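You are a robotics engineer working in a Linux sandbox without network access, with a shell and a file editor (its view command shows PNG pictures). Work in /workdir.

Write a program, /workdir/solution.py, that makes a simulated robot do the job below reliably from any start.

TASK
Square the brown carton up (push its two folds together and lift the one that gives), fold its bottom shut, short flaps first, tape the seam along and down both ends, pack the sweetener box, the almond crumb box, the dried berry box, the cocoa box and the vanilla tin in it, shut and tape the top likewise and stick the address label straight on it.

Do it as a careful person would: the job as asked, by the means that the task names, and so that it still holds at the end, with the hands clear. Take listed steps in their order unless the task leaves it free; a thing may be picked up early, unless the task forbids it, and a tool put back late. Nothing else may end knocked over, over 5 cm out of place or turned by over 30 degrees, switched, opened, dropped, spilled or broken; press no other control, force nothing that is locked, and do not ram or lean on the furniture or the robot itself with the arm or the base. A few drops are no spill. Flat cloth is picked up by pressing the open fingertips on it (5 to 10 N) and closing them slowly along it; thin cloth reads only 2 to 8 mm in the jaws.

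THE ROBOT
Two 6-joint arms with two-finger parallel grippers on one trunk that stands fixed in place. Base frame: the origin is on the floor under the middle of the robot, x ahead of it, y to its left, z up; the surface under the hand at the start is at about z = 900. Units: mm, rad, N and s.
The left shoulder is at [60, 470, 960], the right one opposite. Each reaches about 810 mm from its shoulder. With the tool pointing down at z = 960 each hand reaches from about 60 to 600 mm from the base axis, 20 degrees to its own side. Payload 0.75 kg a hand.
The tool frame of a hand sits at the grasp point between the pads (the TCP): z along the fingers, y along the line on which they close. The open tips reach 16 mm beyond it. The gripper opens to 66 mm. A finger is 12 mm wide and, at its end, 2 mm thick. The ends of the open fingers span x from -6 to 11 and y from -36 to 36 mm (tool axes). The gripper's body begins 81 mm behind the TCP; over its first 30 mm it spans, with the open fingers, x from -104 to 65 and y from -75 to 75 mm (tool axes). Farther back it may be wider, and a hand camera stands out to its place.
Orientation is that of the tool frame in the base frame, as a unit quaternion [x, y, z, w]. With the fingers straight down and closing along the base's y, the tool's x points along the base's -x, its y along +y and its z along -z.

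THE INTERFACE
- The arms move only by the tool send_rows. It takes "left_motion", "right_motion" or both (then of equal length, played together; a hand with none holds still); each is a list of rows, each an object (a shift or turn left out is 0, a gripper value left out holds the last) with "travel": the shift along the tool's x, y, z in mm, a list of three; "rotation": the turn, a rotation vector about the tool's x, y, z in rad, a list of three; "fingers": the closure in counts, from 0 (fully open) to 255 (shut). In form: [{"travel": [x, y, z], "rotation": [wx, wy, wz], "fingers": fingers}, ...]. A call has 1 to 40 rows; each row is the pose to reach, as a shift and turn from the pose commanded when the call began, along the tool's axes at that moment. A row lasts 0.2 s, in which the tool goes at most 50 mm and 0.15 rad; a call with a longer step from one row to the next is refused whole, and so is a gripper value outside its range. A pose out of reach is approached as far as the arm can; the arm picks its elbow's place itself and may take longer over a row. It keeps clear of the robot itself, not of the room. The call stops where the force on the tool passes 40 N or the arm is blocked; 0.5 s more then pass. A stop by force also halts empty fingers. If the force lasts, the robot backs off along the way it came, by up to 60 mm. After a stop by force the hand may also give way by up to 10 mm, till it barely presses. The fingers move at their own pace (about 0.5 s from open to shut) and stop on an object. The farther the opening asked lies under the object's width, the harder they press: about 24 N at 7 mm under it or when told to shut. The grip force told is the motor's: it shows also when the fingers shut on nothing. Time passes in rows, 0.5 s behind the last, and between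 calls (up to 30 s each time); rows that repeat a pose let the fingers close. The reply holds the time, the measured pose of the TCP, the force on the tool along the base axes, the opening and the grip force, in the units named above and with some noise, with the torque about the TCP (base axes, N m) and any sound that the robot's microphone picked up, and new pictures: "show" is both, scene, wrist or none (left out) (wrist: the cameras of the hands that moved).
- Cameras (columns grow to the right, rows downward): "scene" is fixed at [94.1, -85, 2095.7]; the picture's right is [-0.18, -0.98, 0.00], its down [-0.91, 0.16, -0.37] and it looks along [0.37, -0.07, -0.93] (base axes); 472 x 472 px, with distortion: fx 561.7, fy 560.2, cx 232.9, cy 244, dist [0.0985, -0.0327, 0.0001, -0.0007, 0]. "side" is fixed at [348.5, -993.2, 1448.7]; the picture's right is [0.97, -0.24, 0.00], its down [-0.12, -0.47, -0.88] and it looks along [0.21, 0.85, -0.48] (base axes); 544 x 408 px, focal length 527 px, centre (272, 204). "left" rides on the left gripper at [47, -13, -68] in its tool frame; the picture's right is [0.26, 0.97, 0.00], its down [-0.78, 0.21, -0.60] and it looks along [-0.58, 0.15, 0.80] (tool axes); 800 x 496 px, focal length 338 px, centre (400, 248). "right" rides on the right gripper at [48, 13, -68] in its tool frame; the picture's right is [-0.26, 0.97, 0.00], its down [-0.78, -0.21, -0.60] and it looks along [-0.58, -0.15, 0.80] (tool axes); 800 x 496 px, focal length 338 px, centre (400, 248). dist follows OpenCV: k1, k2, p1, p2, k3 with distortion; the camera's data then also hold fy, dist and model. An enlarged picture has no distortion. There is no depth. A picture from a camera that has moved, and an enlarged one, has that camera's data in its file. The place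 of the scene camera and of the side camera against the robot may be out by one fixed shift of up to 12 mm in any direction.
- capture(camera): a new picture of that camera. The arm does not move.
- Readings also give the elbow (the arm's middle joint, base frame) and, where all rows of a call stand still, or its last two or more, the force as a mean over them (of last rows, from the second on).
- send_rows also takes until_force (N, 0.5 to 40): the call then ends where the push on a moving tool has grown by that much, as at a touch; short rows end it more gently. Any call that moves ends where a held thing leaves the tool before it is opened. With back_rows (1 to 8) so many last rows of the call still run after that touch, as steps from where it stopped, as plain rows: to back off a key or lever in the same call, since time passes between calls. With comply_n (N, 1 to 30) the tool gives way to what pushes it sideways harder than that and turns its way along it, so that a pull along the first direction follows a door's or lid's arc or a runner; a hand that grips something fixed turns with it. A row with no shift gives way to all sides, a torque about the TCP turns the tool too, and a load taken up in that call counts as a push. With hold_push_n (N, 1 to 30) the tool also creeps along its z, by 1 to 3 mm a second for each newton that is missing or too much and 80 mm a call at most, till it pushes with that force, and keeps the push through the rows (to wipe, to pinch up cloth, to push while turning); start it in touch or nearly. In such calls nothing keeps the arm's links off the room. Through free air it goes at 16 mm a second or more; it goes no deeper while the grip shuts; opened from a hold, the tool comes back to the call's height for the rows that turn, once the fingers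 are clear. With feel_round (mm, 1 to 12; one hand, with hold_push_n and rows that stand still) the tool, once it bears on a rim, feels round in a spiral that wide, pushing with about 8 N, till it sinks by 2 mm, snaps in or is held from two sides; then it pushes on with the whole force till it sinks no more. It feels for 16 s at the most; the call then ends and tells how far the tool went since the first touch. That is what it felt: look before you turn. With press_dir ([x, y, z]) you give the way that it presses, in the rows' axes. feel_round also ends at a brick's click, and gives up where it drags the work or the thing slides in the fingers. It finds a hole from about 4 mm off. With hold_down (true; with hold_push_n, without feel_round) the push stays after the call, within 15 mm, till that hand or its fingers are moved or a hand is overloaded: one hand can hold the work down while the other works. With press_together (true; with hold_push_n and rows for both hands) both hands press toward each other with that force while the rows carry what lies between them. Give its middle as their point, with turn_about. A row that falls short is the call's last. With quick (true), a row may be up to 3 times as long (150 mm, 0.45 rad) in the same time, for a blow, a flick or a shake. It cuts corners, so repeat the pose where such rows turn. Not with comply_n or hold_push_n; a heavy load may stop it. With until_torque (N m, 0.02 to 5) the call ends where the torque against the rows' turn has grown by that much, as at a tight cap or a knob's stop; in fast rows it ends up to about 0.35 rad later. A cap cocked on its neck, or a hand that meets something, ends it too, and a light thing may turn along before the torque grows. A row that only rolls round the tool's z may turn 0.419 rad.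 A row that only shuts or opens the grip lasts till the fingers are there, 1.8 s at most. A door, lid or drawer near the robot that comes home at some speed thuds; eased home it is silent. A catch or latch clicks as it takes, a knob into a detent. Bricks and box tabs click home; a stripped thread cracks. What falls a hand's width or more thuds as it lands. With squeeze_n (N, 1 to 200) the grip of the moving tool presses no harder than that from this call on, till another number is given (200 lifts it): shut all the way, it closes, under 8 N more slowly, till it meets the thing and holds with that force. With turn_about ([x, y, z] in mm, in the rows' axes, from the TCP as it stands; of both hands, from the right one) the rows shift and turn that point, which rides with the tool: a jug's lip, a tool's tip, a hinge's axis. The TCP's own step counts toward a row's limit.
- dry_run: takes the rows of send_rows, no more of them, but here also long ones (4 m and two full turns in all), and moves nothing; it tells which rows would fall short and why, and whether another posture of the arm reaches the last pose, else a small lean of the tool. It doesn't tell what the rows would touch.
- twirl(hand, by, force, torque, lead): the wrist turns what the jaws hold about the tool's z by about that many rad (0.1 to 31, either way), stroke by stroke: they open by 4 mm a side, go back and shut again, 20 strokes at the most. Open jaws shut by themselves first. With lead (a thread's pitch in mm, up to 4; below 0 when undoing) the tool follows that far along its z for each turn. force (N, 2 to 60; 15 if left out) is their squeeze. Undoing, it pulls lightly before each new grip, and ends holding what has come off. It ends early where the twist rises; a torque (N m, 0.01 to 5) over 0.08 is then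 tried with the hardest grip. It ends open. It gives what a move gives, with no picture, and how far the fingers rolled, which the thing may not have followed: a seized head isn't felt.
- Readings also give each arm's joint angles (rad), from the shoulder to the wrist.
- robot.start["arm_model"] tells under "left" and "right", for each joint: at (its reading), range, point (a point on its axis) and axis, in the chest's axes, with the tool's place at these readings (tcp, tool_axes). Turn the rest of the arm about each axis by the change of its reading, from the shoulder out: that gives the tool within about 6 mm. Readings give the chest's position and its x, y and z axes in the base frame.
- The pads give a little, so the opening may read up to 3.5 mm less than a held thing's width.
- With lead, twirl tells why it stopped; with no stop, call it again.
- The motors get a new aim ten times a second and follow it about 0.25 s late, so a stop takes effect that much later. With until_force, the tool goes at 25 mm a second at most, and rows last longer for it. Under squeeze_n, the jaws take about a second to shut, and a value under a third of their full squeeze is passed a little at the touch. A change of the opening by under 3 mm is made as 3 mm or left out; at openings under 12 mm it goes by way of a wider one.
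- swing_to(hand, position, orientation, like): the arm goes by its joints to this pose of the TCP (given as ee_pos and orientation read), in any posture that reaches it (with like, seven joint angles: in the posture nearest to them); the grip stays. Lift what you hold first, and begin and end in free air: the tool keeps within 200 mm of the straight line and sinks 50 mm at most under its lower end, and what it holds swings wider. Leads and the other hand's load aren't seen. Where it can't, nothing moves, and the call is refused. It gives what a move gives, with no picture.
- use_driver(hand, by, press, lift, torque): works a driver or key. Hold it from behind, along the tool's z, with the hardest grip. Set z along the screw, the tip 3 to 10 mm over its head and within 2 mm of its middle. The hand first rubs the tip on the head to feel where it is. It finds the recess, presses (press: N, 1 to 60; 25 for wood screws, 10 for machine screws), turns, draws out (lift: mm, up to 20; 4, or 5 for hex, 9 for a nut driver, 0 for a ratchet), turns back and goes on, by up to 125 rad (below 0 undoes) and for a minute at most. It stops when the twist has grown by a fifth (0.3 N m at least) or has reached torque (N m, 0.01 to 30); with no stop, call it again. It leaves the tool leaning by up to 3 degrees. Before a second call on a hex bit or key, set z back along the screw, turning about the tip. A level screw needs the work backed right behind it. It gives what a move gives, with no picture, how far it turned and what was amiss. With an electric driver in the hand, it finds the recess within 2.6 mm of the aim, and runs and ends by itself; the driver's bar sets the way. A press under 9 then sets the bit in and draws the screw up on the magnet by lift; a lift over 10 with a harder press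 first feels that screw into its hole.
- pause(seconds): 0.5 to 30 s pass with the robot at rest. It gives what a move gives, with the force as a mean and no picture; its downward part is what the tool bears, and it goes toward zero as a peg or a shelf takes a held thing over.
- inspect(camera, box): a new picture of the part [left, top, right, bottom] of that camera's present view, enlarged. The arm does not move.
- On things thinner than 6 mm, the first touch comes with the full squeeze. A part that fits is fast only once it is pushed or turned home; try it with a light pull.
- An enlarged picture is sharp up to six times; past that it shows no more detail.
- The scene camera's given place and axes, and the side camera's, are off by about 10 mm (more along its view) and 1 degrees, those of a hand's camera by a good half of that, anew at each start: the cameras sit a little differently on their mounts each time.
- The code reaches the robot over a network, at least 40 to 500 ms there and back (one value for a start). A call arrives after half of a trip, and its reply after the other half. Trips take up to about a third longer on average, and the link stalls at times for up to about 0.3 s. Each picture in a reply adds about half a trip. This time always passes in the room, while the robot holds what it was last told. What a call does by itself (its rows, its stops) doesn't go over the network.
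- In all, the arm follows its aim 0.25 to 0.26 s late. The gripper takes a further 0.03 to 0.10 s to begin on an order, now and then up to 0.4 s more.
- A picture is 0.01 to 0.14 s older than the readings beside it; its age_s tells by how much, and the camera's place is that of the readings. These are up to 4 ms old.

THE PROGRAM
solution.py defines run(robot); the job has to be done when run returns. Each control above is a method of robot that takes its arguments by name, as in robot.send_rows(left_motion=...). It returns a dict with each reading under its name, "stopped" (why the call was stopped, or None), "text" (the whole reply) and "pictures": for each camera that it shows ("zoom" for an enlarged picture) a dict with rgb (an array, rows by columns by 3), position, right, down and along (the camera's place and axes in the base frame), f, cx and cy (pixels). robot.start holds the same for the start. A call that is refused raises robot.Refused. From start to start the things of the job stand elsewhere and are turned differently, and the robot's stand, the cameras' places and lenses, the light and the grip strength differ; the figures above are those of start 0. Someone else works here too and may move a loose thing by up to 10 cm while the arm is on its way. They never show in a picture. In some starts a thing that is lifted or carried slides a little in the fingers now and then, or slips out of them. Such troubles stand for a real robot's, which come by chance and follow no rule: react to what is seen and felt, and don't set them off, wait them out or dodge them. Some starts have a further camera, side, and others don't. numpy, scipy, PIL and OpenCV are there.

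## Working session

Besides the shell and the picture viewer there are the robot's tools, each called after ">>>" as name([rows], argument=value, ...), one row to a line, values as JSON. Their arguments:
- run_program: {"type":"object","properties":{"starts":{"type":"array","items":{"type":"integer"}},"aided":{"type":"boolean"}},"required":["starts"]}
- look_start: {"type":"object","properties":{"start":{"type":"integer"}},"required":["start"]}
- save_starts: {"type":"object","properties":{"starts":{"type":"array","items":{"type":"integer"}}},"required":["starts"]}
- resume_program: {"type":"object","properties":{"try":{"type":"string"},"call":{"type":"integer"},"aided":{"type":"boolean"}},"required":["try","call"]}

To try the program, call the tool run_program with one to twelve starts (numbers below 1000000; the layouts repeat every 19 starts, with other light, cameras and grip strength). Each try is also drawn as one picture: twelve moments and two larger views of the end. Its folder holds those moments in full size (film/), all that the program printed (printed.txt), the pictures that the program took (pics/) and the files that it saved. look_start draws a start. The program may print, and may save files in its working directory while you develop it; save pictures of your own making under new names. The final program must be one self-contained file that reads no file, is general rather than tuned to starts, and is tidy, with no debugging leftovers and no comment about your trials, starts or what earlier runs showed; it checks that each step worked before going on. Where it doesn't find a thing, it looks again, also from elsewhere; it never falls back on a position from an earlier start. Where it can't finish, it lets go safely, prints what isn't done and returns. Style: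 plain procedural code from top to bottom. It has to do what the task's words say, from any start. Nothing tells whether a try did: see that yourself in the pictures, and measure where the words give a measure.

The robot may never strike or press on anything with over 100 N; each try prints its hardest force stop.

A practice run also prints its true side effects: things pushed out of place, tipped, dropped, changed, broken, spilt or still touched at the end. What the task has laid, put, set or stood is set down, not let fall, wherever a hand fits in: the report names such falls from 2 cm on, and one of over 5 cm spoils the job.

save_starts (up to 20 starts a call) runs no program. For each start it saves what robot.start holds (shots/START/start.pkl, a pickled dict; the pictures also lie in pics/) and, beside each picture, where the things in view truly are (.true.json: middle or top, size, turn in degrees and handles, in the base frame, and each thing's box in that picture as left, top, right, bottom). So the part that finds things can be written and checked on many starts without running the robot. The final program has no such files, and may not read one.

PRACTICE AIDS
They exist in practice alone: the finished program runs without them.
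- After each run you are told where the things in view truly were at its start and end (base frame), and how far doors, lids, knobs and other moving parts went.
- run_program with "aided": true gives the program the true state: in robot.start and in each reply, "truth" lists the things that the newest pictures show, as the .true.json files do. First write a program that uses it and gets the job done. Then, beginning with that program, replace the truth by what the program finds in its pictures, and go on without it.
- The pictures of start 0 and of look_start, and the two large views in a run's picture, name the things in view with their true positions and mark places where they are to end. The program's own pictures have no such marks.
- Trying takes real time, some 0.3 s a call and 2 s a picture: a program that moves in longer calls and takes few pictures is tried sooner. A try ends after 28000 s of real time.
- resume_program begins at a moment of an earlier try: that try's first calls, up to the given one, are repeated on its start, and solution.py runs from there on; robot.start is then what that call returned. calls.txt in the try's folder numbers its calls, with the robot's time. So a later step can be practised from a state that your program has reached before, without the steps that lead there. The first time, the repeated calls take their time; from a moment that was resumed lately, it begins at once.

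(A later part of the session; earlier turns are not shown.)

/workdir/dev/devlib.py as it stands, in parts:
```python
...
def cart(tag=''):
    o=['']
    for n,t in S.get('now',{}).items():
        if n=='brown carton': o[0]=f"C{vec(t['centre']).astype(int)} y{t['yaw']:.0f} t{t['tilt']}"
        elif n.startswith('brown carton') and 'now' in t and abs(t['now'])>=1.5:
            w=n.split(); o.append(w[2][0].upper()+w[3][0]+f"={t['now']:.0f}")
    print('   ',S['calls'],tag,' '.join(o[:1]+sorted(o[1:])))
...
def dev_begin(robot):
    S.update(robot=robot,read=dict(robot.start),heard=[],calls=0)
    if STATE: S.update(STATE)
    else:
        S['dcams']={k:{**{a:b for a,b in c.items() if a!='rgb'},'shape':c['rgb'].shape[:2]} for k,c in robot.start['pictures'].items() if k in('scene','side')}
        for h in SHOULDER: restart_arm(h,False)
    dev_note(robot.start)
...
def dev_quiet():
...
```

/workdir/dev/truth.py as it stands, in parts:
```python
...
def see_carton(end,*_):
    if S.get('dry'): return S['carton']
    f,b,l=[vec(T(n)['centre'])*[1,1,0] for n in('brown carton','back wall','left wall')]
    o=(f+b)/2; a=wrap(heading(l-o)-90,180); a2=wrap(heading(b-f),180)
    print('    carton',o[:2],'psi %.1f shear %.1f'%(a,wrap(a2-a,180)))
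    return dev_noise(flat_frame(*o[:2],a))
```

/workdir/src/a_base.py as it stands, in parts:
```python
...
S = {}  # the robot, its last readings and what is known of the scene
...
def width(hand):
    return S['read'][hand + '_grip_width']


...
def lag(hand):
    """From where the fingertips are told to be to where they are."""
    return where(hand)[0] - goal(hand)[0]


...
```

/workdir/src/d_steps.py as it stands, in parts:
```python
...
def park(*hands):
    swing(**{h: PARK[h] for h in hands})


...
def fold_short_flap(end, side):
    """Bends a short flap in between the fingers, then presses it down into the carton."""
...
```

```bash
cd /workdir; cat dev/devlib.py dev/truth.py dev/r1.py dev/mk.py dev/dry.py dev/g0.py dev/g1.py
```

```text
# ---- development aids
import pickle
from PIL import Image
np.set_printoptions(precision=1, suppress=True, linewidth=200)
def dev_note(r):
    S['now']={t['name']:t for t in r.get('truth',[])} if 'truth' in r else S.get('now',{})
    S.setdefault('truth',{}).update(S['now'])
    if r.get('stopped'): print('  STOP',S['calls'],r['stopped'])
    if r.get('heard'): print('  HEARD',S['calls'],r['heard'])
    if 'short' in r.get('text','').split('truth')[0]: print('  SHORT',S['calls'],[l for l in r['text'].split('\n') if 'short' in l][:2])
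def dev_reach(h,p,R,q,q0):
    global Q_LOW,Q_HIGH
    a,b=Q_LOW,Q_HIGH; Q_LOW,Q_HIGH=a-9,b+9; print('  REACH',h,p,R[:,2]*100,round(stretch(h,p,R)),'from',q0,'to',inverse(h,p,within_reach(h,p,R))); Q_LOW,Q_HIGH=a,b
def dev_path(paths): pass
def ckpt(name):
    st={k:v for k,v in S.items() if k not in('robot','read')}
    pickle.dump(st,open(f'ck_{name}.pkl','wb')); print('CKPT',name,S['calls'],'t',S['read'].get('t'))
def rep(h,tag=''):
    e=np.degrees(rotvec(where(h)[1]@goal(h)[1].T))
    print(S['calls'],tag,h[0],where(h)[0].round(),'lag',lag(h),'rot %.1f'%norm(e),'F',vec(S['read'][h+'_wrist_force']).astype(int),'w',width(h))
def cart(tag=''):
    o=['']
    for n,t in S.get('now',{}).items():
        if n=='brown carton': o[0]=f"C{vec(t['centre']).astype(int)} y{t['yaw']:.0f} t{t['tilt']}"
        elif n.startswith('brown carton') and 'now' in t and abs(t['now'])>=1.5:
            w=n.split(); o.append(w[2][0].upper()+w[3][0]+f"={t['now']:.0f}")
    print('   ',S['calls'],tag,' '.join(o[:1]+sorted(o[1:])))
def tell(word,tag=''):
    for n,t in S.get('now',{}).items():
        if word in n: print('   ',tag,n,t['centre'],t.get('yaw'),t.get('tilt'),t.get('handles',''))
def snap(cam,P=None,rad=200,name='s'):
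    if S.get('dry') or cam not in S['dcams'] and P is not None: return
    if P is None: p=note(S['robot'].capture(camera=cam))['pictures'][cam]
    else:
        c=S['dcams'][cam]; d=P-vec(c['position']); z=d@vec(c['along']); h,w=c['shape']
        u=vec(c['cx']+c['f']*(d@vec(c['right']))/z,c['cy']+c['f']*(d@vec(c['down']))/z); s=min(h/2,rad*c['f']/z); sx=s*w/h
        u=np.clip(u,[sx,s],[w-sx,h-s])
        p=note(S['robot'].inspect(camera=cam,box=[int(max(0,u[0]-sx)),int(max(0,u[1]-s)),int(min(w,u[0]+sx)),int(min(h,u[1]+s))]))['pictures']['zoom']
    Image.fromarray(p['rgb']).save(name+'.png')
def dev_begin(robot):
    S.update(robot=robot,read=dict(robot.start),heard=[],calls=0)
    if STATE: S.update(STATE)
    else:
        S['dcams']={k:{**{a:b for a,b in c.items() if a!='rgb'},'shape':c['rgb'].shape[:2]} for k,c in robot.start['pictures'].items() if k in('scene','side')}
        for h in SHOULDER: restart_arm(h,False)
    dev_note(robot.start)
import builtins
def dev_quiet():
    "prints go to log.txt; only CKPT/FAILED/STOP lines to stdout"
    if S.get('dry'): return
    f=open('log.txt','w')
    def p(*a,**k):
        builtins.print(*a,file=f,flush=True)
        if str(a[0]).strip().startswith(('FAILED','STOP','!')): builtins.print(*a)
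    globals()['print']=p
# ---- perception by the true state (development)
def T(name): return S['truth'].get(name) or S['truth'].get('brown carton '+name)
def dev_fresh():
    if not S.get('dry'): wait(0.5)
def dev_noise(f,mm=2.0,deg=1.0):
    g=np.random.default_rng(S['calls']); return f[0]+vec(*g.normal(0,mm,2),0),rz(g.normal(0,deg))@f[1]
def dev_item(name):
    t=T(name); return flat_frame(*t['centre'][:2],wrap(t['yaw']+90,180),t['centre'][2]-ITEMS[name][0][2]/2)
def survey():
    park('left','right')
    if not T('red tape gun') and not S.get('dry'):
        swing(right=(vec(380,-600,1100),aim(0,70))); note(S['robot'].capture(camera='right')); park('right')
    for n in ITEMS: S[n]=dev_item(n)
    s=S['sweetener box']; S['board']=(at(s,-90,45,-14),s[1])
    S['edge']=330 if s[0][0]>590 else 280; S['label']=see_label(); S['gun']=see_gun()
def see_label():
    t=T('address label'); return flat_frame(*t['centre'][:2],t['yaw']+90,TABLE+LABEL_HEIGHT)
def see_gun():
    t=T('red tape gun'); return flat_frame(*t['centre'][:2],t['yaw'],TABLE+GUN_HEIGHT)
def see_item(name):
    if S.get('dry'): return S[name]
    return dev_noise(dev_item(name))
def see_flat(expected=None):
    if S.get('dry') and expected: return expected
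    t=T('brown carton'); f=flat_frame(*t['centre'][:2],t['yaw']+90)
    return dev_noise((at(f,0,105,0),f[1]))
def see_carton(end,*_):
    if S.get('dry'): return S['carton']
    f,b,l=[vec(T(n)['centre'])*[1,1,0] for n in('brown carton','back wall','left wall')]
    o=(f+b)/2; a=wrap(heading(l-o)-90,180); a2=wrap(heading(b-f),180)
    print('    carton',o[:2],'psi %.1f shear %.1f'%(a,wrap(a2-a,180)))
    return dev_noise(flat_frame(*o[:2],a))
def run(robot):
    dev_begin(robot); dev_quiet()
    try:
        survey(); plan_places()
        f=pinch_upper_layer(); S['flat']=f; ckpt('pinch'); push_folds_together(f); ckpt('open'); crease_corners(); ckpt('crease'); stand_bottom_up(); bring_to_bench('bottom'); ckpt('stand')
        fold_short_flaps('bottom'); ckpt('short')
        fold_long_flaps('bottom',0); ckpt('long')
    except Failed as e:
        if S.get('dry'): raise
        print('FAILED',e)
#!/usr/bin/env python3
"mk.py [run:ckpt] runner.py -> solution.py (src/a_base, vision given by $V, steps, devlib, runner)"
import sys,os,pickle,base64,zlib,glob
a=sys.argv[1:]; pre='STATE=None\n'
if ':' in a[0]:
    run,ck=a.pop(0).split(':'); d=glob.glob(f'/workdir/runs/{run}*')[0]
    st=pickle.load(open(f'{d}/ck_{ck}.pkl','rb'))
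    print(d.split('/')[-1],'call',st['calls'])
    pre='import pickle,base64,zlib\nSTATE=pickle.loads(zlib.decompress(base64.b64decode(%r)))\n'%base64.b64encode(zlib.compress(pickle.dumps(st))).decode()
fs=['src/a_base.py','src/b_world.py']+os.environ.get('V','dev/truth.py').split()+['src/d_steps.py','dev/devlib.py']+['dev/'+f for f in a]
open('/workdir/solution.py','w').write(pre+''.join(open('/workdir/'+f).read()+'\n' for f in fs))
"dry.py [starts]: runs ../solution.py against a kinematic stand-in; reports reach and clearance"
import sys,os,io,json,glob,pickle,contextlib,traceback,numpy as np
from scipy.spatial.transform import Rotation as Rot
src=open('/workdir/solution.py').read(); code=compile(src,'solution.py','exec'); L=src.split('\n')
os.makedirs('/tmp/dry',exist_ok=True); os.chdir('/tmp/dry')
V='-v' in sys.argv; starts=[int(a) for a in sys.argv[1:] if a!='-v'] or [0,1,2,3,4,5,6,7,8,9,10,11,12,14,15]
def segd(a,b,c,d):
    P=a+(b-a)*np.linspace(0,1,12)[:,None]; Q=c+(d-c)*np.linspace(0,1,12)[:,None]
    return np.linalg.norm(P[:,None]-Q[None],axis=2).min()
for s in starts:
    G={}; exec(code,G); S=G['S']
    st=pickle.load(open(f'/workdir/shots/{s}/start.pkl','rb')); tr={}
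    for f in glob.glob(f'/workdir/shots/{s}/pics/*.true.json'):
        t=json.load(open(f))
        for x in (t if isinstance(t,list) else t['things']): tr[x['name']]=x
    c=tr['sweetener box']['centre']
    tr.setdefault('red tape gun',{'name':'red tape gun','centre':[c[0]-92,c[1]-646,929],'yaw':0})
    st['truth']=list(tr.values()); clock=[0]
    class R:
        start=st
        class Refused(Exception): pass
        def rd(s):
            r={'text':'','stopped':None,'truth':[],'t':clock[0]}
            for h in('left','right'):
                p,Rm,w=S[h]['goal']; r[h+'_ee_pos']=p-Rm[:,2]*16; r[h+'_orientation']=Rot.from_matrix(Rm).as_quat(); r[h+'_joint angles']=np.insert(S[h]['q'],2,0); r[h+'_grip_width']=w
            return r
        def send_rows(s,**k): clock[0]+=.9+.2*len(next(iter(k.values()))); return s.rd()
        def pause(s,seconds): clock[0]+=seconds; return s.rd()
    worst={}
    def stepname():
        names=[f.name for f in traceback.extract_stack() if f.filename=='solution.py' and f.name not in('play','move','swing','jaws','settle','park','run','<lambda>')]
        return names[-1] if names else 'run'
    def pts(h,p,Rm,w):
        P=G['hand_points'](h,w); P[:,:3]=p+P[:,:3]@Rm.T; q=G['inverse'](h,p,Rm)
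        if q is not None:
            _,_,e,wr=G['forward'](h,q); P=np.vstack([P,[[*(wr+(e-wr)*t),38] for t in np.linspace(.1,1,8)]])
        return P
    def dev_path(paths):
        if 'gun' not in S: return
        nm=stepname(); n=len(next(iter(paths.values())))
        def put(k,d):
            if d<worst.get((nm,k),999): worst[nm,k]=d
        for i in sorted({*range(0,n,2),n-1}):
            P={}
            for h in('left','right'):
                p,Rm,w=paths[h][i] if h in paths else S[h]['goal']; R2=G['within_reach'](h,p,Rm); P[h]=pts(h,p,R2,w)
                if h in paths: put(h[0]+'lean',-np.degrees(np.linalg.norm(G['rotvec'](Rm.T@R2)))*10+30)
            put('arms',(np.linalg.norm(P['left'][:,None,:3]-P['right'][None,:,:3],axis=2)-P['left'][:,None,3]-P['right'][None,:,3]).min())
            obs=dict(zip(['table','back','board','feeder','gun','sweet','almond','berry','cocoa','tin'],G['surroundings']()))
            for h in paths:
                for k,o in obs.items(): put(h[0]+k,G['distance'](P[h][np.r_[12:72,84:len(P[h])]],o))
    G['dev_path']=dev_path
    G['holds']=lambda *a: True
    for f in('rep','cart','tell','snap','ckpt'): G[f]=lambda *a,**k: None
    def low(hand,most,step=7):
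        G['move'](**{hand:G['shifted'](hand,-G['UP']*most*.4)}); return G['goal'](hand)[0][2]
    G['lower_until_stopped']=low
    if 'dry_patch' in G: G['dry_patch'](G)
    S['dry']=True; out=io.StringIO(); msg='ok'
    try:
        with contextlib.redirect_stdout(out): G['run'](R())
    except Exception as e:
        tb=[f for f in traceback.extract_tb(e.__traceback__) if f.filename=='solution.py' and f.name not in('play','move','commands','<dictcomp>','run')]
        msg='FAIL '+repr(e)[:150]+''.join('\n     '+f.name+': '+L[f.lineno-1].strip()[:110] for f in tb[-2:])+''.join('\n   '+l for l in out.getvalue().split('\n') if 'REACH' in l)
    if V: print(out.getvalue())
    print(s,f"{S['calls']} calls {clock[0]:.0f}s",msg,' '.join(f'{a[:14]}/{b}={d:.0f}' if 'lean' not in b else f'{a[:14]}/{b}={(30-d)/10:.0f}' for (a,b),d in worst.items() if d<(4 if 'table' in b else 10) and 'lean' not in b or 'lean' in b and d<-40))
def gframe():
    t=T('red tape gun'); return A(t['centre']),Rz(t['yaw'])
def gun(tag=''):
    for t in S['r'].get('truth',[]):
        if 'gun' in t['name']: print('   ',tag,'gun',t['centre'],t['yaw'],t['tilt'],t['handles'])
        elif 'tape' in t['name']: print('   ',tag,t)
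def gpose(roller,lean,az=0):
    X=Rz(az)@A(0,np.sin(np.radians(lean)),-np.cos(np.radians(lean))); G=frame(Rz(az)@A(-1,0,0),x=X)
    R=G@S['rel'][1].T
    return A(roller)-R@S['rel'][0],R
def takegun(e,tx,tz):
    c,G=gframe(); R=G@tilt(0,e,180); P=c+G@A(tx,-18.6,tz)
    grip('right',0); swing('right',*tip(P+UP*130,R))
    move(right=tip(P+UP*50,R),v=30); settle('right'); move(right=tip(P,R),v=12); rep('right')
    grip('right',255); rep('right'); gun('gripped')
    p,R=meas('right'); S['rel']=(R.T@(c+G@A(141.5,-50.4,0)-p),R.T@G)
def kframe():
    "standing carton: P(n,l,z) and K"
    o,s,n=upframe(); K=np.column_stack([n,-s,UP])
    print('    K',o[:2],round(np.degrees(np.arctan2(n[1],n[0])),1))
    return (lambda *a: o+K@A(*a)),K
def arc(half,H,th,r,off=3):
    t=np.radians(th); return half-r*np.sin(t)+off*np.cos(t), H+r*np.cos(t)+off*np.sin(t)
def wall(name):
    "frame of a wall of the standing carton: W(along, out, z), K=(along,out,up)"
    o=A(T('brown carton')['centre'])/2+A(T('back wall')['centre'])/2; o[2]=0
    n=unit((A(T('back wall')['centre'])-o)*[1,1,0]); l=(A(T('left wall')['centre'])-o)*[1,1,0]; l=unit(l)
    if l@np.cross(UP,n)<0: n=-n
    c,e={'left':(l*105,n),'right':(-l*105,-n),'far':(n*72.5,-l),'near':(-n*72.5,l)}[name]
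    K=np.column_stack([e,np.cross(UP,e),UP])
    return (lambda *a: o+c+K@A(*a)),K
def fold(name,H,last,along=10,beta=8,t1=50,more=None,to=None):
    W,K=wall(name); sg=1 if K[0,0]-K[1,0]*0.3>0 else -1
    if name in('near','far'): sg=1 if K[1,0]>0 else -1; beta=abs(beta)
    B=Rz(0 if sg>0 else 180)@tilt(0,90-beta,0)
    def at(t,r,lam,w=0,a=along):
        R=K@Rx(lam)@B; o,z=arc(0,0,t,r,0)
        return tip(W(a*sg,o,H+z)-(K@Rx(lam))[:,1]*w/2,R)
    move(right=[at(0,98,0),at(0,84,0)],v=30,fingers={'right':90}); settle('right'); move(right=at(0,54,0),v=10); grip('right',255); rep('right'); cart('pinch')
    if to:
        P,K0=kframe(); D=Rz(to[2])@K0.T; W0=W; o0=P(0,0,0)
        W=lambda *a: A(to[0],to[1],0)+D@(W0(*a)-o0); K=D@K
        move(right=at(0,55,0),v=8,w=.04); cart('moved'); kframe()
    move(right=[at(t,50,t) for t in np.linspace(0,t1,6)],v=5,w=.06,keep=True); cart('bent')
    ws=[8,14,20,26,32,38,44,44]
    play({'right':[at(t1+3+k,50,t1,w) for k,w in enumerate(ws)]},{'right':[255-w*255/66 for w in [3]+ws[:-1]]},keep=True); rep('right'); cart('open')
    a2=20 if name in('left','right') else along
    move(right=[at(t1+12,49,t1*.66,44),at(t1+16,48,t1*.33,44),at(t1+20,47,0,44,a2)],v=10,w=.1); rep('right'); cart('upright')
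    for ts in ([80,90],[105,120],[last]):
        if ts[-1]<=last: move(right=[at(t,45,0,44,a2) for t in ts],v=6); rep('right'); cart(ts[-1])
    if more: move(right=at(more,45,0,44,a2),v=6); rep('right'); cart(more)
    move(right=[at(t,50,0,44,a2) for t in (115,90,65,40) if t<last]+[at(25,95,0,44,a2)],v=15); cart('free'); kframe()
def crease(name,H,w1=21,hold=8):
    W,K=wall(name); sg=1 if name=='left' else -1; R=K@Rz(0 if sg>0 else 180)@tilt(0,82,0)
    def on(t,r=42,w=66): o,z=arc(0,0,t,r,1.5); return tip(W(20*sg,o+w/2,H+z),R)
    move(right=[on(35,100),on(60,48)],fingers={'right':0},v=20); settle('right')
    move(right=[on(90),on(112),on(130)],v=7); cart('130')
    ws=np.linspace(66,w1,8); play({'right':[on(t,42,w) for t,w in zip(np.linspace(130,152,8),ws)]},{'right':[255-w*255/66 for w in ws]})
    take(S["robot"].pause(seconds=hold)); rep('right'); cart('squeezed')
    play({'right':[on(t,42,w) for t,w in zip(np.linspace(152,130,4),np.linspace(w1,66,4))]},{'right':[255-w*255/66 for w in np.linspace(w1,66,4)]})
    move(right=[on(105),on(80),on(35,100)],v=15); cart('free')
def shift(to,H,along=0,beta=35):
    W,K=wall('far'); R=K@Rz(180)@tilt(0,90-beta,0)
    move(right=[tip(W(-along,0,H+98),R),tip(W(-along,0,H+84),R)],v=30,fingers={'right':90}); settle('right'); move(right=tip(W(-along,0,H+54),R),v=10); grip('right',255)
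    P,K0=kframe(); D=Rz(to[2])@K0.T; p,R=S['goal']['right']
    move(right=(A(to[0],to[1],0)+D@(p-P(0,0,0)),D@R),v=8,w=.04); move(right=by('right',0,0,-3)); grip('right',150); move(right=by('right',*(-(D@R)[:,2]*50)),v=15); cart('moved')
    if S.get('dry'):
        for n,t in S['truth'].items():
            if 'brown carton' in n and 'centre' in t: t['centre']=A(to[0],to[1],0)+D@(A(t['centre'])-P(0,0,0))
def longflaps(H,l=84,r=56):
    P,K=kframe(); RL=K@tilt(-90,36,0); RR=K@tilt(80,42,0)
    def L(t,off=7): n,z=arc(72.5,H,t,r,off); return tip(P(-n,l,z),RL)
    def R(t,off=7): n,z=arc(72.5,H,t,r,off); return tip(P(n,l,z),RR)
    move(left=tip(P(-110,l+90,H+80),RL))
    move(right=tip(P(100,l-40,H+88),RR),fingers={'right':255})
    move(left=L(0,30),right=R(0,30),fingers={'left':255},v=20); settle('left','right')
    for ts in ([0,15,30],[45,60],[75,90]):
        move(left=[L(t,7-t/15) for t in ts],right=[R(t,7-t/15) for t in ts],v=7); rep('left'); rep('right'); cart()
    move(left=by('left',0,0,-12),right=by('right',0,0,-8),keep=True); take(S['robot'].pause(seconds=8)); rep('left'); cart('held')
    zoom('side',P(0,0,H),200,'s0')
    move(left=[L(70),L(45),L(30,30)],right=[R(70),R(45),R(30,30)],v=12); cart('free')
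```

```bash
cd /workdir; ls runs | tail -20; ls runs/058_start1; cat runs/058_start1/log.txt | cut -c1-220
```

```text
051_start16
052_start16
053_start0
053_start1
053_start6
053_start7
054_start0
054_start1
054_start7
055_start0
055_start1
055_start6
056_start14
056_start16
056_start18
057_start15
058_start0
058_start1
058_start15
058_start7
calls.txt
ck_crease.pkl
ck_long.pkl
ck_open.pkl
ck_pinch.pkl
ck_short.pkl
ck_stand.pkl
film
film.png
log.txt
pics
printed.txt
solution.py
11 press l [ 401. -193.  916.] lag [  5.2 -10.5  48.5] rot 5.3 F [ 2 -4 18] w 0.0
11 table 4.1 r [ 312. -322.  932.] lag [ 0.2 -1.2  6.5] rot 1.1 F [-16  -6  26] w 64.3
    11  C[ 464 -246  902] y-109 t0 Bw=178 Lw=2
12 in r [ 372. -302.  937.] lag [-2.8 -5.9 -5.3] rot 1.1 F [-9 -8 -2] w 65.9
    12  C[ 477 -236  902] y-103 t0 Bb=-5 Bw=178 Lw=2
13 pinch r [ 374. -300.  938.] lag [-0.8 -3.2 -4.6] rot 1.3 F [-8 -3  0] w 3.8
    13  C[ 484 -231  902] y-99 t0 Bb=-27 Bw=178 Lw=2
CKPT pinch 14 t 32.1
    15 placed C[ 450 -259  910] y-88 t4 Bb=-26 Bw=177 Lw=3
27 stop l [ 419. -155.  910.] lag [ 3.8 -0.4  3.8] rot 0.6 F [-8 17 -2] w 0.0
    27  C[ 449 -260  910] y-88 t4 Bb=-26 Bw=177 Lw=3
29 arc r [ 361. -197. 1080.] lag [ 6.  -4.9  6.8] rot 1.7 F [-1 -7  1] w 3.8
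29  l [ 434. -146.  905.] lag [18.5  9.2 -1.2] rot 1.4 F [0 4 0] w 0.0
    29  C[ 446 -256  904] y-99 t3 Bb=-19 Bw=95 Ft=3 Lb=12 Lw=85
  STOP 31 stopped in row 5 (left hand): the force on the tool passed its limit at 40 N (the readings are from after the stop); the commanded pose is now the measured one
CKPT open 32 t 68.4
    33 leaning C[ 475 -276  997] y-94 t54 Bb=-10 Bw=138 Lw=42
35 over r [ 375. -160. 1009.] lag [ 6.6  1.9 16.7] rot 2.7 F [-2 -3  6] w 3.2
    35  C[ 468 -345  914] y-95 t7 Bb=-6 Bw=45 Lw=135
    36 hang C[ 467 -346  941] y-94 t2 Bb=-9 Bw=91 Lw=89
CKPT crease 36 t 88.2
    37 up C[ 310 -265 1030] y-55 t62 Bb=-10 Bw=91 Lw=89
39 stood r [ 401. -141. 1137.] lag [ 4.8 -8.2 30.1] rot 4.4 F [ 5  3 20] w 2.6
    39  C[ 321 -261 1021] y-55 t85 Bb=6 Bt=4 Bw=90 Lw=90
    42 free C[ 327 -261 1021] y-53 t85 Bw=92 Lw=88
    carton [ 387.5 -218.5] psi 37.0 shear -1.9
CKPT stand 43 t 107.1
50 pinch r [ 459. -297. 1120.] lag [ 0.6 -1.3  0.1] rot 0.3 F [11  4  6] w 2.6
    50  C[ 325 -261 1021] y-52 t84 Bw=92 Lw=88
    54 pressed C[ 331 -263 1029] y-50 t90 Bw=91 Ft=3 Lw=89 Rb=115
    55 free C[ 315 -259 1021] y-49 t85 Bw=93 Lw=87 Rb=58
  STOP 60 stopped in row 8 (right hand): the held thing left the tool; the commanded pose is now the measured one
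61 squeezed r [ 465. -285. 1041.] lag [ 0. -0.  0.] rot 0.1 F [2 0 1] w 19.5
    61  C[ 323 -263 1028] y-53 t90 Bw=92 Lw=88 Rb=149
    63 free C[ 327 -269 1028] y-54 t90 Bw=92 Lw=88 Rb=90
    carton [ 388.5 -227. ] psi 35.7 shear -1.4
71 pinch r [ 338. -135. 1119.] lag [ 1.1  0.1 -0.3] rot 0.3 F [5 5 2] w 2.6
    71  C[ 326 -267 1028] y-54 t90 Bw=92 Lb=-2 Lw=88 Rb=90
    75 pressed C[ 352 -298 1024] y-55 t90 Bt=2 Bw=93 Lb=20 Lw=87 Rb=90
    76 free C[ 356 -308 1021] y-55 t90 Bw=93 Lb=20 Lw=87 Rb=90
82 squeezed r [ 354. -139. 1039.] lag [ 3.6 -1.4 10.2] rot 1.6 F [2 2 7] w 21.1
    82  C[ 352 -304 1028] y-54 t90 Bw=93 Ft=2 Lb=44 Lw=87
    84 free C[ 366 -325 1021] y-54 t90 Bw=93 Lb=23 Lw=87 Rb=90
    carton [ 428.  -283.5] psi 36.1 shear -2.3
CKPT short 85 t 207.8
90 shut l [ 398. -195. 1074.] lag [-0.5  0.1 34.8] rot 3.8 F [-8 13 -2] w 65.9
90  r [ 373. -234. 1075.] lag [ 0.  -0.5  4. ] rot 0.8 F [0 0 5] w 0.0
    90  C[ 402 -299 1021] y-69 t90 Bw=93 Fb=2 Lb=26 Lw=87 Rb=90
92 held l [ 396. -197. 1063.] lag [ 0.2 -0.4 41.1] rot 4.5 F [-2  2  3] w 65.9
92  r [ 386. -269. 1066.] lag [ 0.3 -0.5  4.7] rot 0.9 F [3 4 1] w 0.0
    92  C[ 404 -303 1021] y-69 t90 Bw=93 Fb=2 Lb=31 Lw=87 Rb=90
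93 seam l [ 381. -216. 1050.] lag [-0.  -1.5 36.3] rot 3.9 F [0 0 3] w 65.9
    93  C[ 418 -326 1021] y-64 t90 Bw=93 Lb=23 Lw=87 Rb=90
94 alone l [ 381. -216. 1049.] lag [ 0.4 -1.6 34.9] rot 3.9 F [-2  7  0] w 65.9
    94  C[ 418 -327 1021] y-64 t90 Bw=93 Lb=23 Lw=87 Rb=90
CKPT long 95 t 241.1
```

```bash
cd /workdir; sed -n 44,86p runs/058_start1/calls.txt | cut -c1-150; for s in 0 15; do sed -n '/CKPT stand/,$p' runs/058_start$s/log.txt | cut -c1-200; done
```

```text
44 110.9 s send_rows
45 111.9 s send_rows
46 112.8 s send_rows
47 113.7 s send_rows
48 114.5 s send_rows
49 115.7 s send_rows
50 116.7 s send_rows
51 120.6 s send_rows
52 122.8 s send_rows
53 125.2 s send_rows
54 127.5 s send_rows
55 130.5 s send_rows
56 132.1 s send_rows
57 132.9 s send_rows
58 133.7 s send_rows
59 136.4 s send_rows
60 139.1 s send_rows
61 148.7 s pause
62 150.3 s send_rows
63 153.5 s send_rows
64 157.2 s send_rows
65 161.4 s send_rows
66 162.4 s send_rows
67 163.2 s send_rows
68 164.0 s send_rows
69 164.9 s send_rows
70 166.1 s send_rows
71 167.1 s send_rows
72 171.1 s send_rows
73 173.4 s send_rows
74 175.8 s send_rows
75 178.0 s send_rows
76 181.0 s send_rows
77 182.7 s send_rows
78 183.5 s send_rows
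79 184.3 s send_rows
80 186.9 s send_rows
81 189.2 s send_rows
82 198.8 s pause
83 200.4 s send_rows
84 203.6 s send_rows
85 207.8 s send_rows
86 213.5 s send_rows
CKPT stand 70 t 150.2
77 pinch r [ 512. -266. 1123.] lag [-0.8 -2.5  3. ] rot 0.4 F [-5 -2  0] w 2.6
    77  C[ 374 -244 1021] y-45 t90 Bw=95 Rb=2 Rw=85
    81 pressed C[ 352 -220 1024] y-42 t90 Bb=-3 Bw=98 Rb=21 Rw=82
    82 free C[ 347 -216 1021] y-41 t90 Bb=-3 Bw=98 Lw=82 Rb=21 Rw=82
89 squeezed r [ 513. -246. 1042.] lag [-0.1  3.7 12.7] rot 1.6 F [4 3 8] w 21.2
    89  C[ 340 -209 1026] y-42 t89 Bb=-7 Bw=101 Ft=2 Rb=42 Rw=79
    91 free C[ 335 -204 1021] y-41 t90 Bb=-4 Bw=102 Rb=21 Rw=78
    carton [ 394.5 -159. ] psi 48.2 shear -11.1
99 pinch r [ 322.  -81. 1118.] lag [ 1.8  0.5 -1.4] rot 0.3 F [ 7 10  7] w 2.6
    99  C[ 361 -206 1027] y-32 t91 Bb=-4 Bw=101 Lw=79 Rb=21
    103 pressed C[ 381 -236 1024] y-38 t90 Bb=-4 Bt=2 Bw=98 Lb=21 Lw=82 Rb=21
    104 free C[ 389 -244 1021] y-38 t90 Bb=-4 Bw=98 Lb=20 Lw=82 Rb=21 Rw=82
110 squeezed r [ 334.  -83. 1032.] lag [-0.4 -1.2  2.6] rot 0.3 F [2 5 0] w 21.4
    110  C[ 394 -249 1021] y-37 t90 Bb=-4 Bw=98 Lb=23 Lw=82
    112 free C[ 394 -249 1021] y-37 t90 Bb=-4 Bw=98 Lb=21 Lw=82 Rb=21
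    carton [ 446.5 -196.5] psi 53.0 shear -8.0
CKPT short 113 t 255.5
120 shut l [ 401. -113. 1102.] lag [10.3  6.8 62.2] rot 6.9 F [ 3  0 19] w 66.1
120  r [ 382. -169. 1073.] lag [ 2.7 -5.8  2.1] rot 0.5 F [-1 -2  4] w 0.0
    120  C[ 422 -197 1021] y-40 t90 Bb=-5 Bw=109 Fb=-4 Lb=18 Lw=71 Rb=21
122 held l [ 397. -119. 1102.] lag [ 7.1  2.5 80. ] rot 9.0 F [ 2  1 23] w 66.1
122  r [ 403. -196. 1064.] lag [ 1.5 -3.6  2.1] rot 0.5 F [-1  1  1] w 0.0
    122  C[ 419 -203 1021] y-40 t90 Bb=-5 Bw=111 Fb=-3 Ft=4 Lb=16 Lw=69 Rb=21
123 seam l [ 396. -131. 1108.] lag [15.5 11.9 94.2] rot 9.5 F [-4 22 21] w 66.1
    123  C[ 430 -210 1021] y-35 t90 Bb=-5 Bw=111 Fb=-2 Ft=4 Lb=12 Lw=69 Rb=21
124 alone l [ 394. -133. 1108.] lag [13.6  9.7 94.1] rot 9.7 F [-2 16 20] w 66.1
    124  C[ 429 -212 1021] y-35 t90 Bb=-5 Bw=111 Fb=-2 Ft=6 Lb=12 Lw=69 Rb=21
CKPT long 125 t 289.7
CKPT stand 60 t 128.6
67 pinch r [ 469. -314. 1119.] lag [ 1.3 -1.9 -0.7] rot 0.4 F [8 3 6] w 2.4
    67  C[ 338 -295 1021] y-47 t90 Bw=90 Rb=2 Rw=90
    71 pressed C[ 312 -270 1025] y-40 t90 Bt=2 Bw=95 Rb=22 Rw=85
    72 free C[ 304 -265 1021] y-40 t90 Bw=96 Lw=84 Rb=22 Rw=84
77 squeezed r [ 471. -303. 1034.] lag [ 2.2 -5.1  4.8] rot 0.9 F [6 0 3] w 20.6
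    77  C[ 297 -259 1021] y-40 t90 Bb=-4 Bw=99 Rb=37 Rw=81
    79 free C[ 286 -255 1021] y-37 t90 Bb=-2 Bw=101 Rb=22 Rw=79
    carton [ 341.5 -206. ] psi 47.5 shear -6.0
84 pinch r [ 272. -127. 1119.] lag [-1.5  0.4 -0.1] rot 0.2 F [4 8 5] w 2.2
    84  C[ 307 -261 1023] y-31 t90 Bb=-2 Bw=98 Lb=-3 Lw=82 Rb=22
    88 pressed C[ 330 -273 1022] y-31 t90 Bb=-2 Bt=4 Bw=89 Fb=-2 Lb=130 Lw=91 Rb=22
    89 free C[ 332 -270 1021] y-28 t90 Bb=-2 Bw=92 Fb=-2 Lb=67 Lw=88 Rb=22 Rw=88
  STOP 93 stopped in row 8 (right hand): the held thing left the tool; the commanded pose is now the measured one
94 squeezed r [ 289. -126. 1036.] lag [0.2 0.5 0.1] rot 0.3 F [0 1 2] w 20.6
    94  C[ 309 -265 1022] y-32 t90 Bb=-2 Bw=96 Lb=152 Lw=84
    96 free C[ 298 -261 1021] y-34 t90 Bb=-2 Bw=93 Lb=100 Lw=87 Rb=21 Rw=87
    carton [ 342. -201.] psi 56.0 shear -2.3
CKPT short 97 t 226.9
  STOP 104 stopped in row 17 (left hand): the arm was blocked (hand on something outside); the commanded pose is now the measured one
104 shut l [ 369.  -73. 1097.] lag [0. 0. 0.] rot 0.0 F [ 0  3 -1] w 65.9
104  r [ 248. -185. 1108.] lag [0. 0. 0.] rot 0.0 F [-1 -1 -4] w 0.0
    104  C[ 316 -259 1048] y-44 t102 Bb=4 Bt=5 Bw=88 Fb=2 Lb=91 Lw=92
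  STOP 105 stopped in row 17 (left hand): the arm was blocked (hand on something outside); the commanded pose is now the measured one
106 held l [ 377.  -72. 1095.] lag [ 0.4 -0.6  1.4] rot 0.5 F [0 0 0] w 65.9
106  r [ 269. -195. 1092.] lag [0.1 0.5 1. ] rot 0.0 F [-1 -3  2] w 0.0
    106  C[ 327 -253 1043] y-42 t101 Bb=4 Bw=88 Fb=2 Lb=91 Lt=-10 Lw=92 Rb=22
  STOP 107 stopped in row 25 (left hand): the arm was blocked (hand on something outside); the commanded pose is now the measured one
107 seam l [ 372.  -82. 1098.] lag [0. 0. 0.] rot 0.0 F [0 1 0] w 65.9
    107  C[ 329 -260 1040] y-42 t99 Bb=4 Bt=9 Bw=88 Fb=2 Lb=91 Lt=-12 Lw=92
108 alone l [ 375.  -82. 1099.] lag [2.4 0.2 1.4] rot 0.5 F [ 2 -6  3] w 65.9
    108  C[ 312 -276 1021] y-41 t90 Bb=2 Bw=90 Lb=91 Lw=90 Rb=22
CKPT long 109 t 264.9
```

View /workdir/runs/058_start1/film.png

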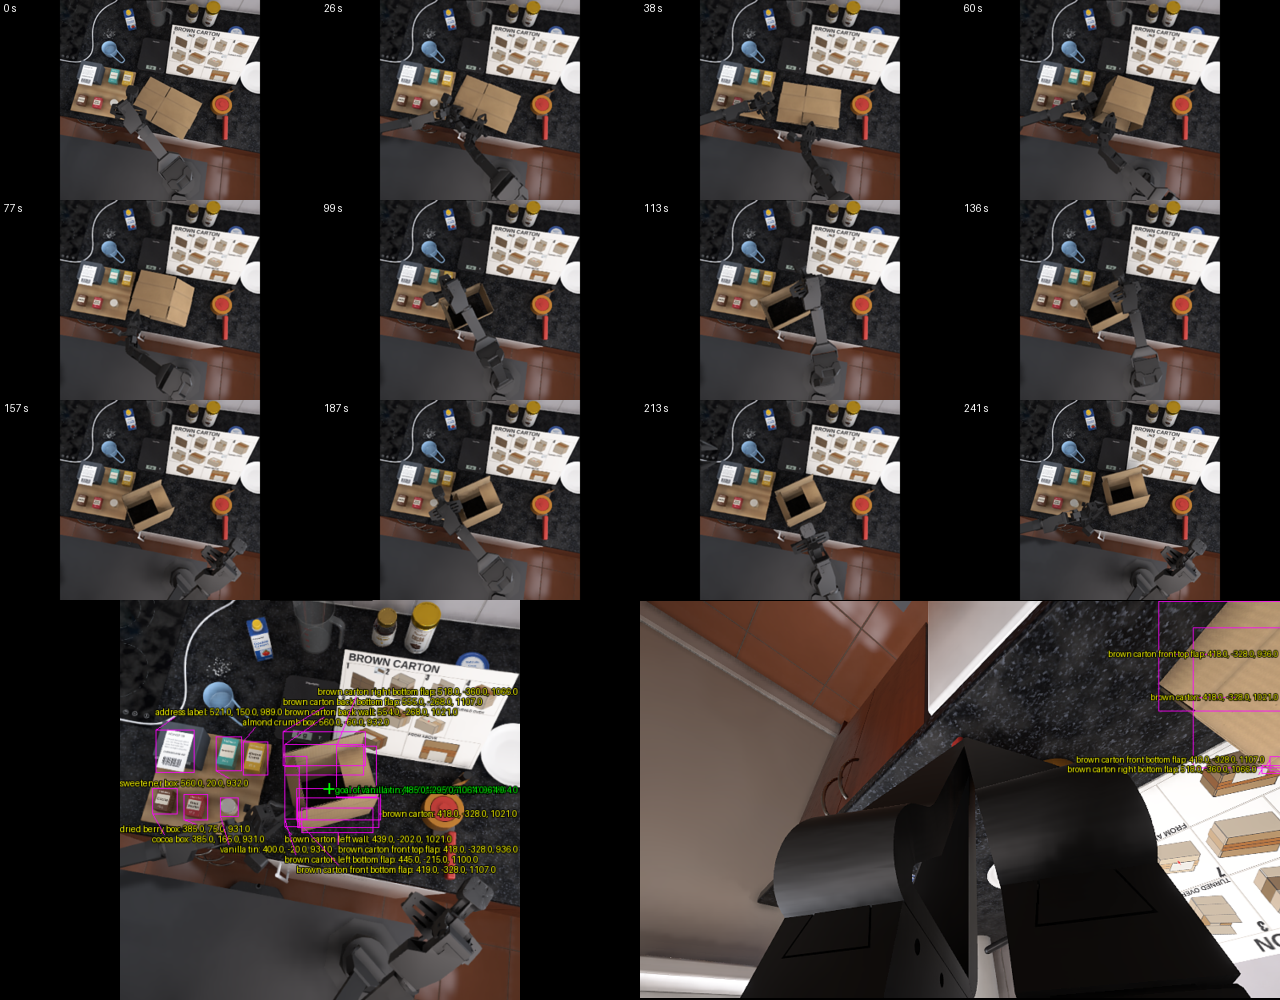

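```bash
cd /workdir; cat > dev/x1.py <<'EOF'
def run(robot):
    dev_begin(robot); dev_quiet()
    o=globals()['dev_note']
    def n(r):
        o(r); cart('w%.0f'%width('right')+' lag'+str(lag('right')))
    globals()['dev_note']=n
    try:
        for side in (1,-1):
            fold_short_flap('bottom',side); park('right'); S['carton']=see_carton('bottom')
    except Failed as e: print('FAILED',e)
EOF
python3 dev/mk.py 058_start15:stand x1.py
```

```text
058_start15 call 60
```

>>> resume_program(try="058_start15", call=60, aided=true)

```text
start 15: the program ran to its end; ended at 185 s after 26 calls; force stops 0; side effects: none; picture: runs/059_start15/film.png
truly, at the start (base frame, mm): brown carton middle [474.0, -295.0, 902.0], turned -90.0 degrees; sweetener box middle [560.0, 20.0, 932.0], turned -90.0 degrees; brown carton inside top [432.0, -295.0, 976.0], turned -90.0 degrees; almond crumb box middle [560.0, -60.0, 932.0], turned -90.0 degrees; dried berry box middle [385.0, 75.0, 931.0], turned -90.0 degrees; cocoa box middle [385.0, 165.0, 931.0], turned -90.0 degrees; vanilla tin middle [400.0, -20.0, 934.0], turned -90.0 degrees; address label middle [521.0, 150.0, 989.0], turned -90.0 degrees; brown carton left bottom flap middle [393.0, -262.0, 908.0], turned to 0.0 degrees (shut 90.0, open 0.0); beater middle [656.0, 659.0, 1045.0], turned 1.0 degrees; brown carton front bottom flap middle [389.0, -295.0, 902.0], turned to 0.0 degrees (shut 90.0, open 0.0); brown carton left wall middle [474.0, -262.0, 908.0], turned to 2.0 degrees (shut 90.0, open 0.0); brown carton back bottom flap middle [389.0, -440.0, 911.0], turned to 0.0 degrees (shut 90.0, open 0.0); brown carton right bottom flap middle [393.0, -473.0, 904.0], turned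 to -0.0 degrees (shut 90.0, open 0.0); brown carton left top flap middle [556.0, -262.0, 908.0], turned to 0.0 degrees (shut 90.0, open 0.0); steel mixing bowl middle [723.0, 554.0, 973.0], turned -90.0 degrees
truly, at the end (base frame, mm): brown carton middle [347.0, -305.0, 1021.0], turned -34.0 degrees; sweetener box middle [560.0, 20.0, 932.0], turned -90.0 degrees; brown carton inside top [388.0, -244.0, 1064.0], turned -34.0 degrees; almond crumb box middle [560.0, -60.0, 932.0], turned -90.0 degrees; dried berry box middle [385.0, 75.0, 931.0], turned -90.0 degrees; cocoa box middle [385.0, 165.0, 931.0], turned -90.0 degrees; vanilla tin middle [400.0, -20.0, 934.0], turned -90.0 degrees; address label middle [521.0, 150.0, 989.0], turned -90.0 degrees; brown carton front bottom flap middle [346.0, -306.0, 1107.0], turned to -1.3 degrees (shut 90.0, open 0.0); brown carton front top flap middle [347.0, -305.0, 936.0], turned to 0.9 degrees (shut 90.0, open 0.0); brown carton right bottom flap middle [471.0, -299.0, 1100.0], turned to 22.2 degrees (shut 90.0, open 0.0); brown carton left bottom flap middle [315.0, -195.0, 1100.0], turned to 20.5 degrees (shut 90.0, open 0.0); red tape gun middle [469.0, -650.0, 929.0], turned 0.0 degrees; brown carton right wall middle [482.0, -307.0, 1021.0], turned to 85.1 degrees (shut 90.0, open 0.0); brown carton left wall middle [305.0, -187.0, 1021.0], turned to 85.1 degrees (shut 90.0, open 0.0); brown carton right top flap middle [481.0, -308.0, 940.0], turned to 0.1 degrees (shut 90.0, open 0.0)
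truly, parts that move: brown carton left bottom flap turns from 90 (shut) to 0 (open) degrees: 0 at the start, -2.9 to 50.7 on the way, 20.5 at the end; brown carton front bottom flap turns from 90 (shut) to 0 (open) degrees: 0 at the start, -2.7 to 1.6 on the way, -1.3 at the end; brown carton left wall turns from 90 (shut) to 0 (open) degrees: 2 at the start, 2 to 135 on the way, 85.1 at the end; brown carton back bottom flap turns from 90 (shut) to 0 (open) degrees: 0 at the start, -30.2 to 8.7 on the way, 0.8 at the end; brown carton right bottom flap turns from 90 (shut) to 0 (open) degrees: -0 at the start, -0 to 50.1 on the way, 22.2 at the end; brown carton left top flap turns from 90 (shut) to 0 (open) degrees: 0 at the start, -1.3 to 0 on the way, -1.2 at the end; brown carton right wall turns from 90 (shut) to 0 (open) degrees: 2 at the start, 2 to 88.8 on the way, 85.1 at the end; brown carton back wall turns from 90 (shut) to 0 (open) degrees: 178 at the start, 45 to 178 on the way, 94.9 at the end
```

```bash
cd /workdir; cat runs/059_start15/log.txt | cut -c1-200
```

```text
    61 w44 lag[-1.6 -1.1 -0.5] C[ 336 -283 1021] y-50 t90 Bw=92 Lw=88 Rw=88
    62 w44 lag[-1.1  0.5 -1.3] C[ 336 -283 1021] y-50 t90 Bw=92 Lw=88 Rw=88
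    63 w44 lag[-0.7 -1.8  3.1] C[ 336 -283 1021] y-50 t90 Bw=92 Lw=88 Rw=88
    64 w44 lag[-0.3  2.4  2.2] C[ 336 -283 1021] y-50 t90 Bw=92 Lw=88 Rw=88
    65 w44 lag[ 1.  -1.8 -2.4] C[ 336 -283 1021] y-50 t90 Bw=92 Lw=88 Rw=88
    66 w44 lag[ 1.2 -2.  -3. ] C[ 336 -283 1021] y-50 t90 Bw=92 Lw=88
    67 w2 lag[ 1.4 -2.4 -3.1] C[ 357 -286 1023] y-43 t90 Bw=94 Lb=-3 Lw=86
67 pinch r [ 334. -154. 1116.] lag [ 1.4 -2.4 -3.1] rot 0.6 F [6 7 6] w 2.2
    67  C[ 357 -286 1023] y-43 t90 Bw=94 Lb=-3 Lw=86
    68 w2 lag[ 1.9  1.1 10.2] C[ 352 -285 1026] y-42 t90 Bw=94 Lb=51 Lw=86 Rw=86
    69 w45 lag[-0.9  3.7  5.6] C[ 357 -299 1021] y-44 t90 Bw=97 Fb=-3 Ft=2 Lb=41 Lw=83
    70 w44 lag[-1.6  0.7 -0.8] C[ 378 -315 1021] y-45 t90 Bw=93 Lb=23 Lw=87
    71 w44 lag[ 2.   1.7 26.8] C[ 380 -313 1024] y-45 t90 Bt=3 Bw=93 Lb=23 Lw=87
    71 pressed C[ 380 -313 1024] y-45 t90 Bt=3 Bw=93 Lb=23 Lw=87
    72 w44 lag[-1.2  0.3 -1.1] C[ 382 -321 1021] y-44 t90 Bw=95 Lb=20 Lw=85 Rw=85
    72 free C[ 382 -321 1021] y-44 t90 Bw=95 Lb=20 Lw=85 Rw=85
    73 w44 lag[-1.8  0.8  1.1] C[ 382 -321 1021] y-44 t90 Lb=20 Lw=85 Rw=85
    carton [ 438.  -271.5] psi 45.9 shear -4.5
    74 w44 lag[0.6 1.  1.8] C[ 382 -321 1021] y-44 t90 Bw=95 Lb=20 Lw=85 Rw=85
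    75 w44 lag[ 0.1 -0.4  7.6] C[ 382 -321 1021] y-44 t90 Bw=95 Lb=20 Lw=85 Rw=85
    76 w44 lag[ 1.1  1.2 -7. ] C[ 382 -321 1021] y-44 t90 Bw=95 Lb=20 Rw=85
    77 w44 lag[-1.6  0.7  2.5] C[ 382 -321 1021] y-44 t90 Bw=95 Lb=20 Lw=85 Rw=85
    78 w44 lag[ 1.7 -0.1 -1.8] C[ 382 -321 1021] y-44 t90 Bw=95 Lb=20 Lw=85 Rw=85
    79 w44 lag[ 1.5 -0.1 -2.7] C[ 382 -321 1021] y-44 t90 Bw=95 Lb=20 Rw=85
    80 w2 lag[ 0.6 -0.1 -2.9] C[ 382 -332 1022] y-40 t90 Bw=92 Lb=20 Rb=2 Rw=88
80 pinch r [ 518. -336. 1117.] lag [ 0.6 -0.1 -2.9] rot 0.2 F [7 2 2] w 2.4
    80  C[ 382 -332 1022] y-40 t90 Bw=92 Lb=20 Rb=2 Rw=88
    81 w3 lag[ 0.7  0.3 -1.7] C[ 385 -329 1027] y-39 t91 Bw=91 Lb=20 Lw=89 Rb=50 Rw=89
    82 w44 lag[ 3.  -4.   6.1] C[ 368 -321 1021] y-34 t90 Bw=93 Lb=20 Rb=36 Rw=87
    83 w44 lag[ 1.2 -4.1  1.4] C[ 357 -312 1021] y-34 t90 Bw=95 Lb=20 Rb=23 Rw=85
    84 w44 lag[ 4.6 -2.5 22.5] C[ 357 -311 1025] y-34 t90 Bt=2 Bw=95 Lb=20 Rb=22 Rw=85
    84 pressed C[ 357 -311 1025] y-34 t90 Bt=2 Bw=95 Lb=20 Rb=22 Rw=85
    85 w44 lag[-1.6  0.1 -0. ] C[ 347 -305 1021] y-34 t90 Bw=95 Lb=20 Lw=85 Rb=22 Rw=85
    85 free C[ 347 -305 1021] y-34 t90 Bw=95 Lb=20 Lw=85 Rb=22 Rw=85
    86 w44 lag[1.5 1.8 0.4] C[ 347 -305 1021] y-34 t90 Lb=20 Lw=85 Rb=22 Rw=85
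    carton [ 393.5 -247.5] psi 55.6 shear -4.6
```

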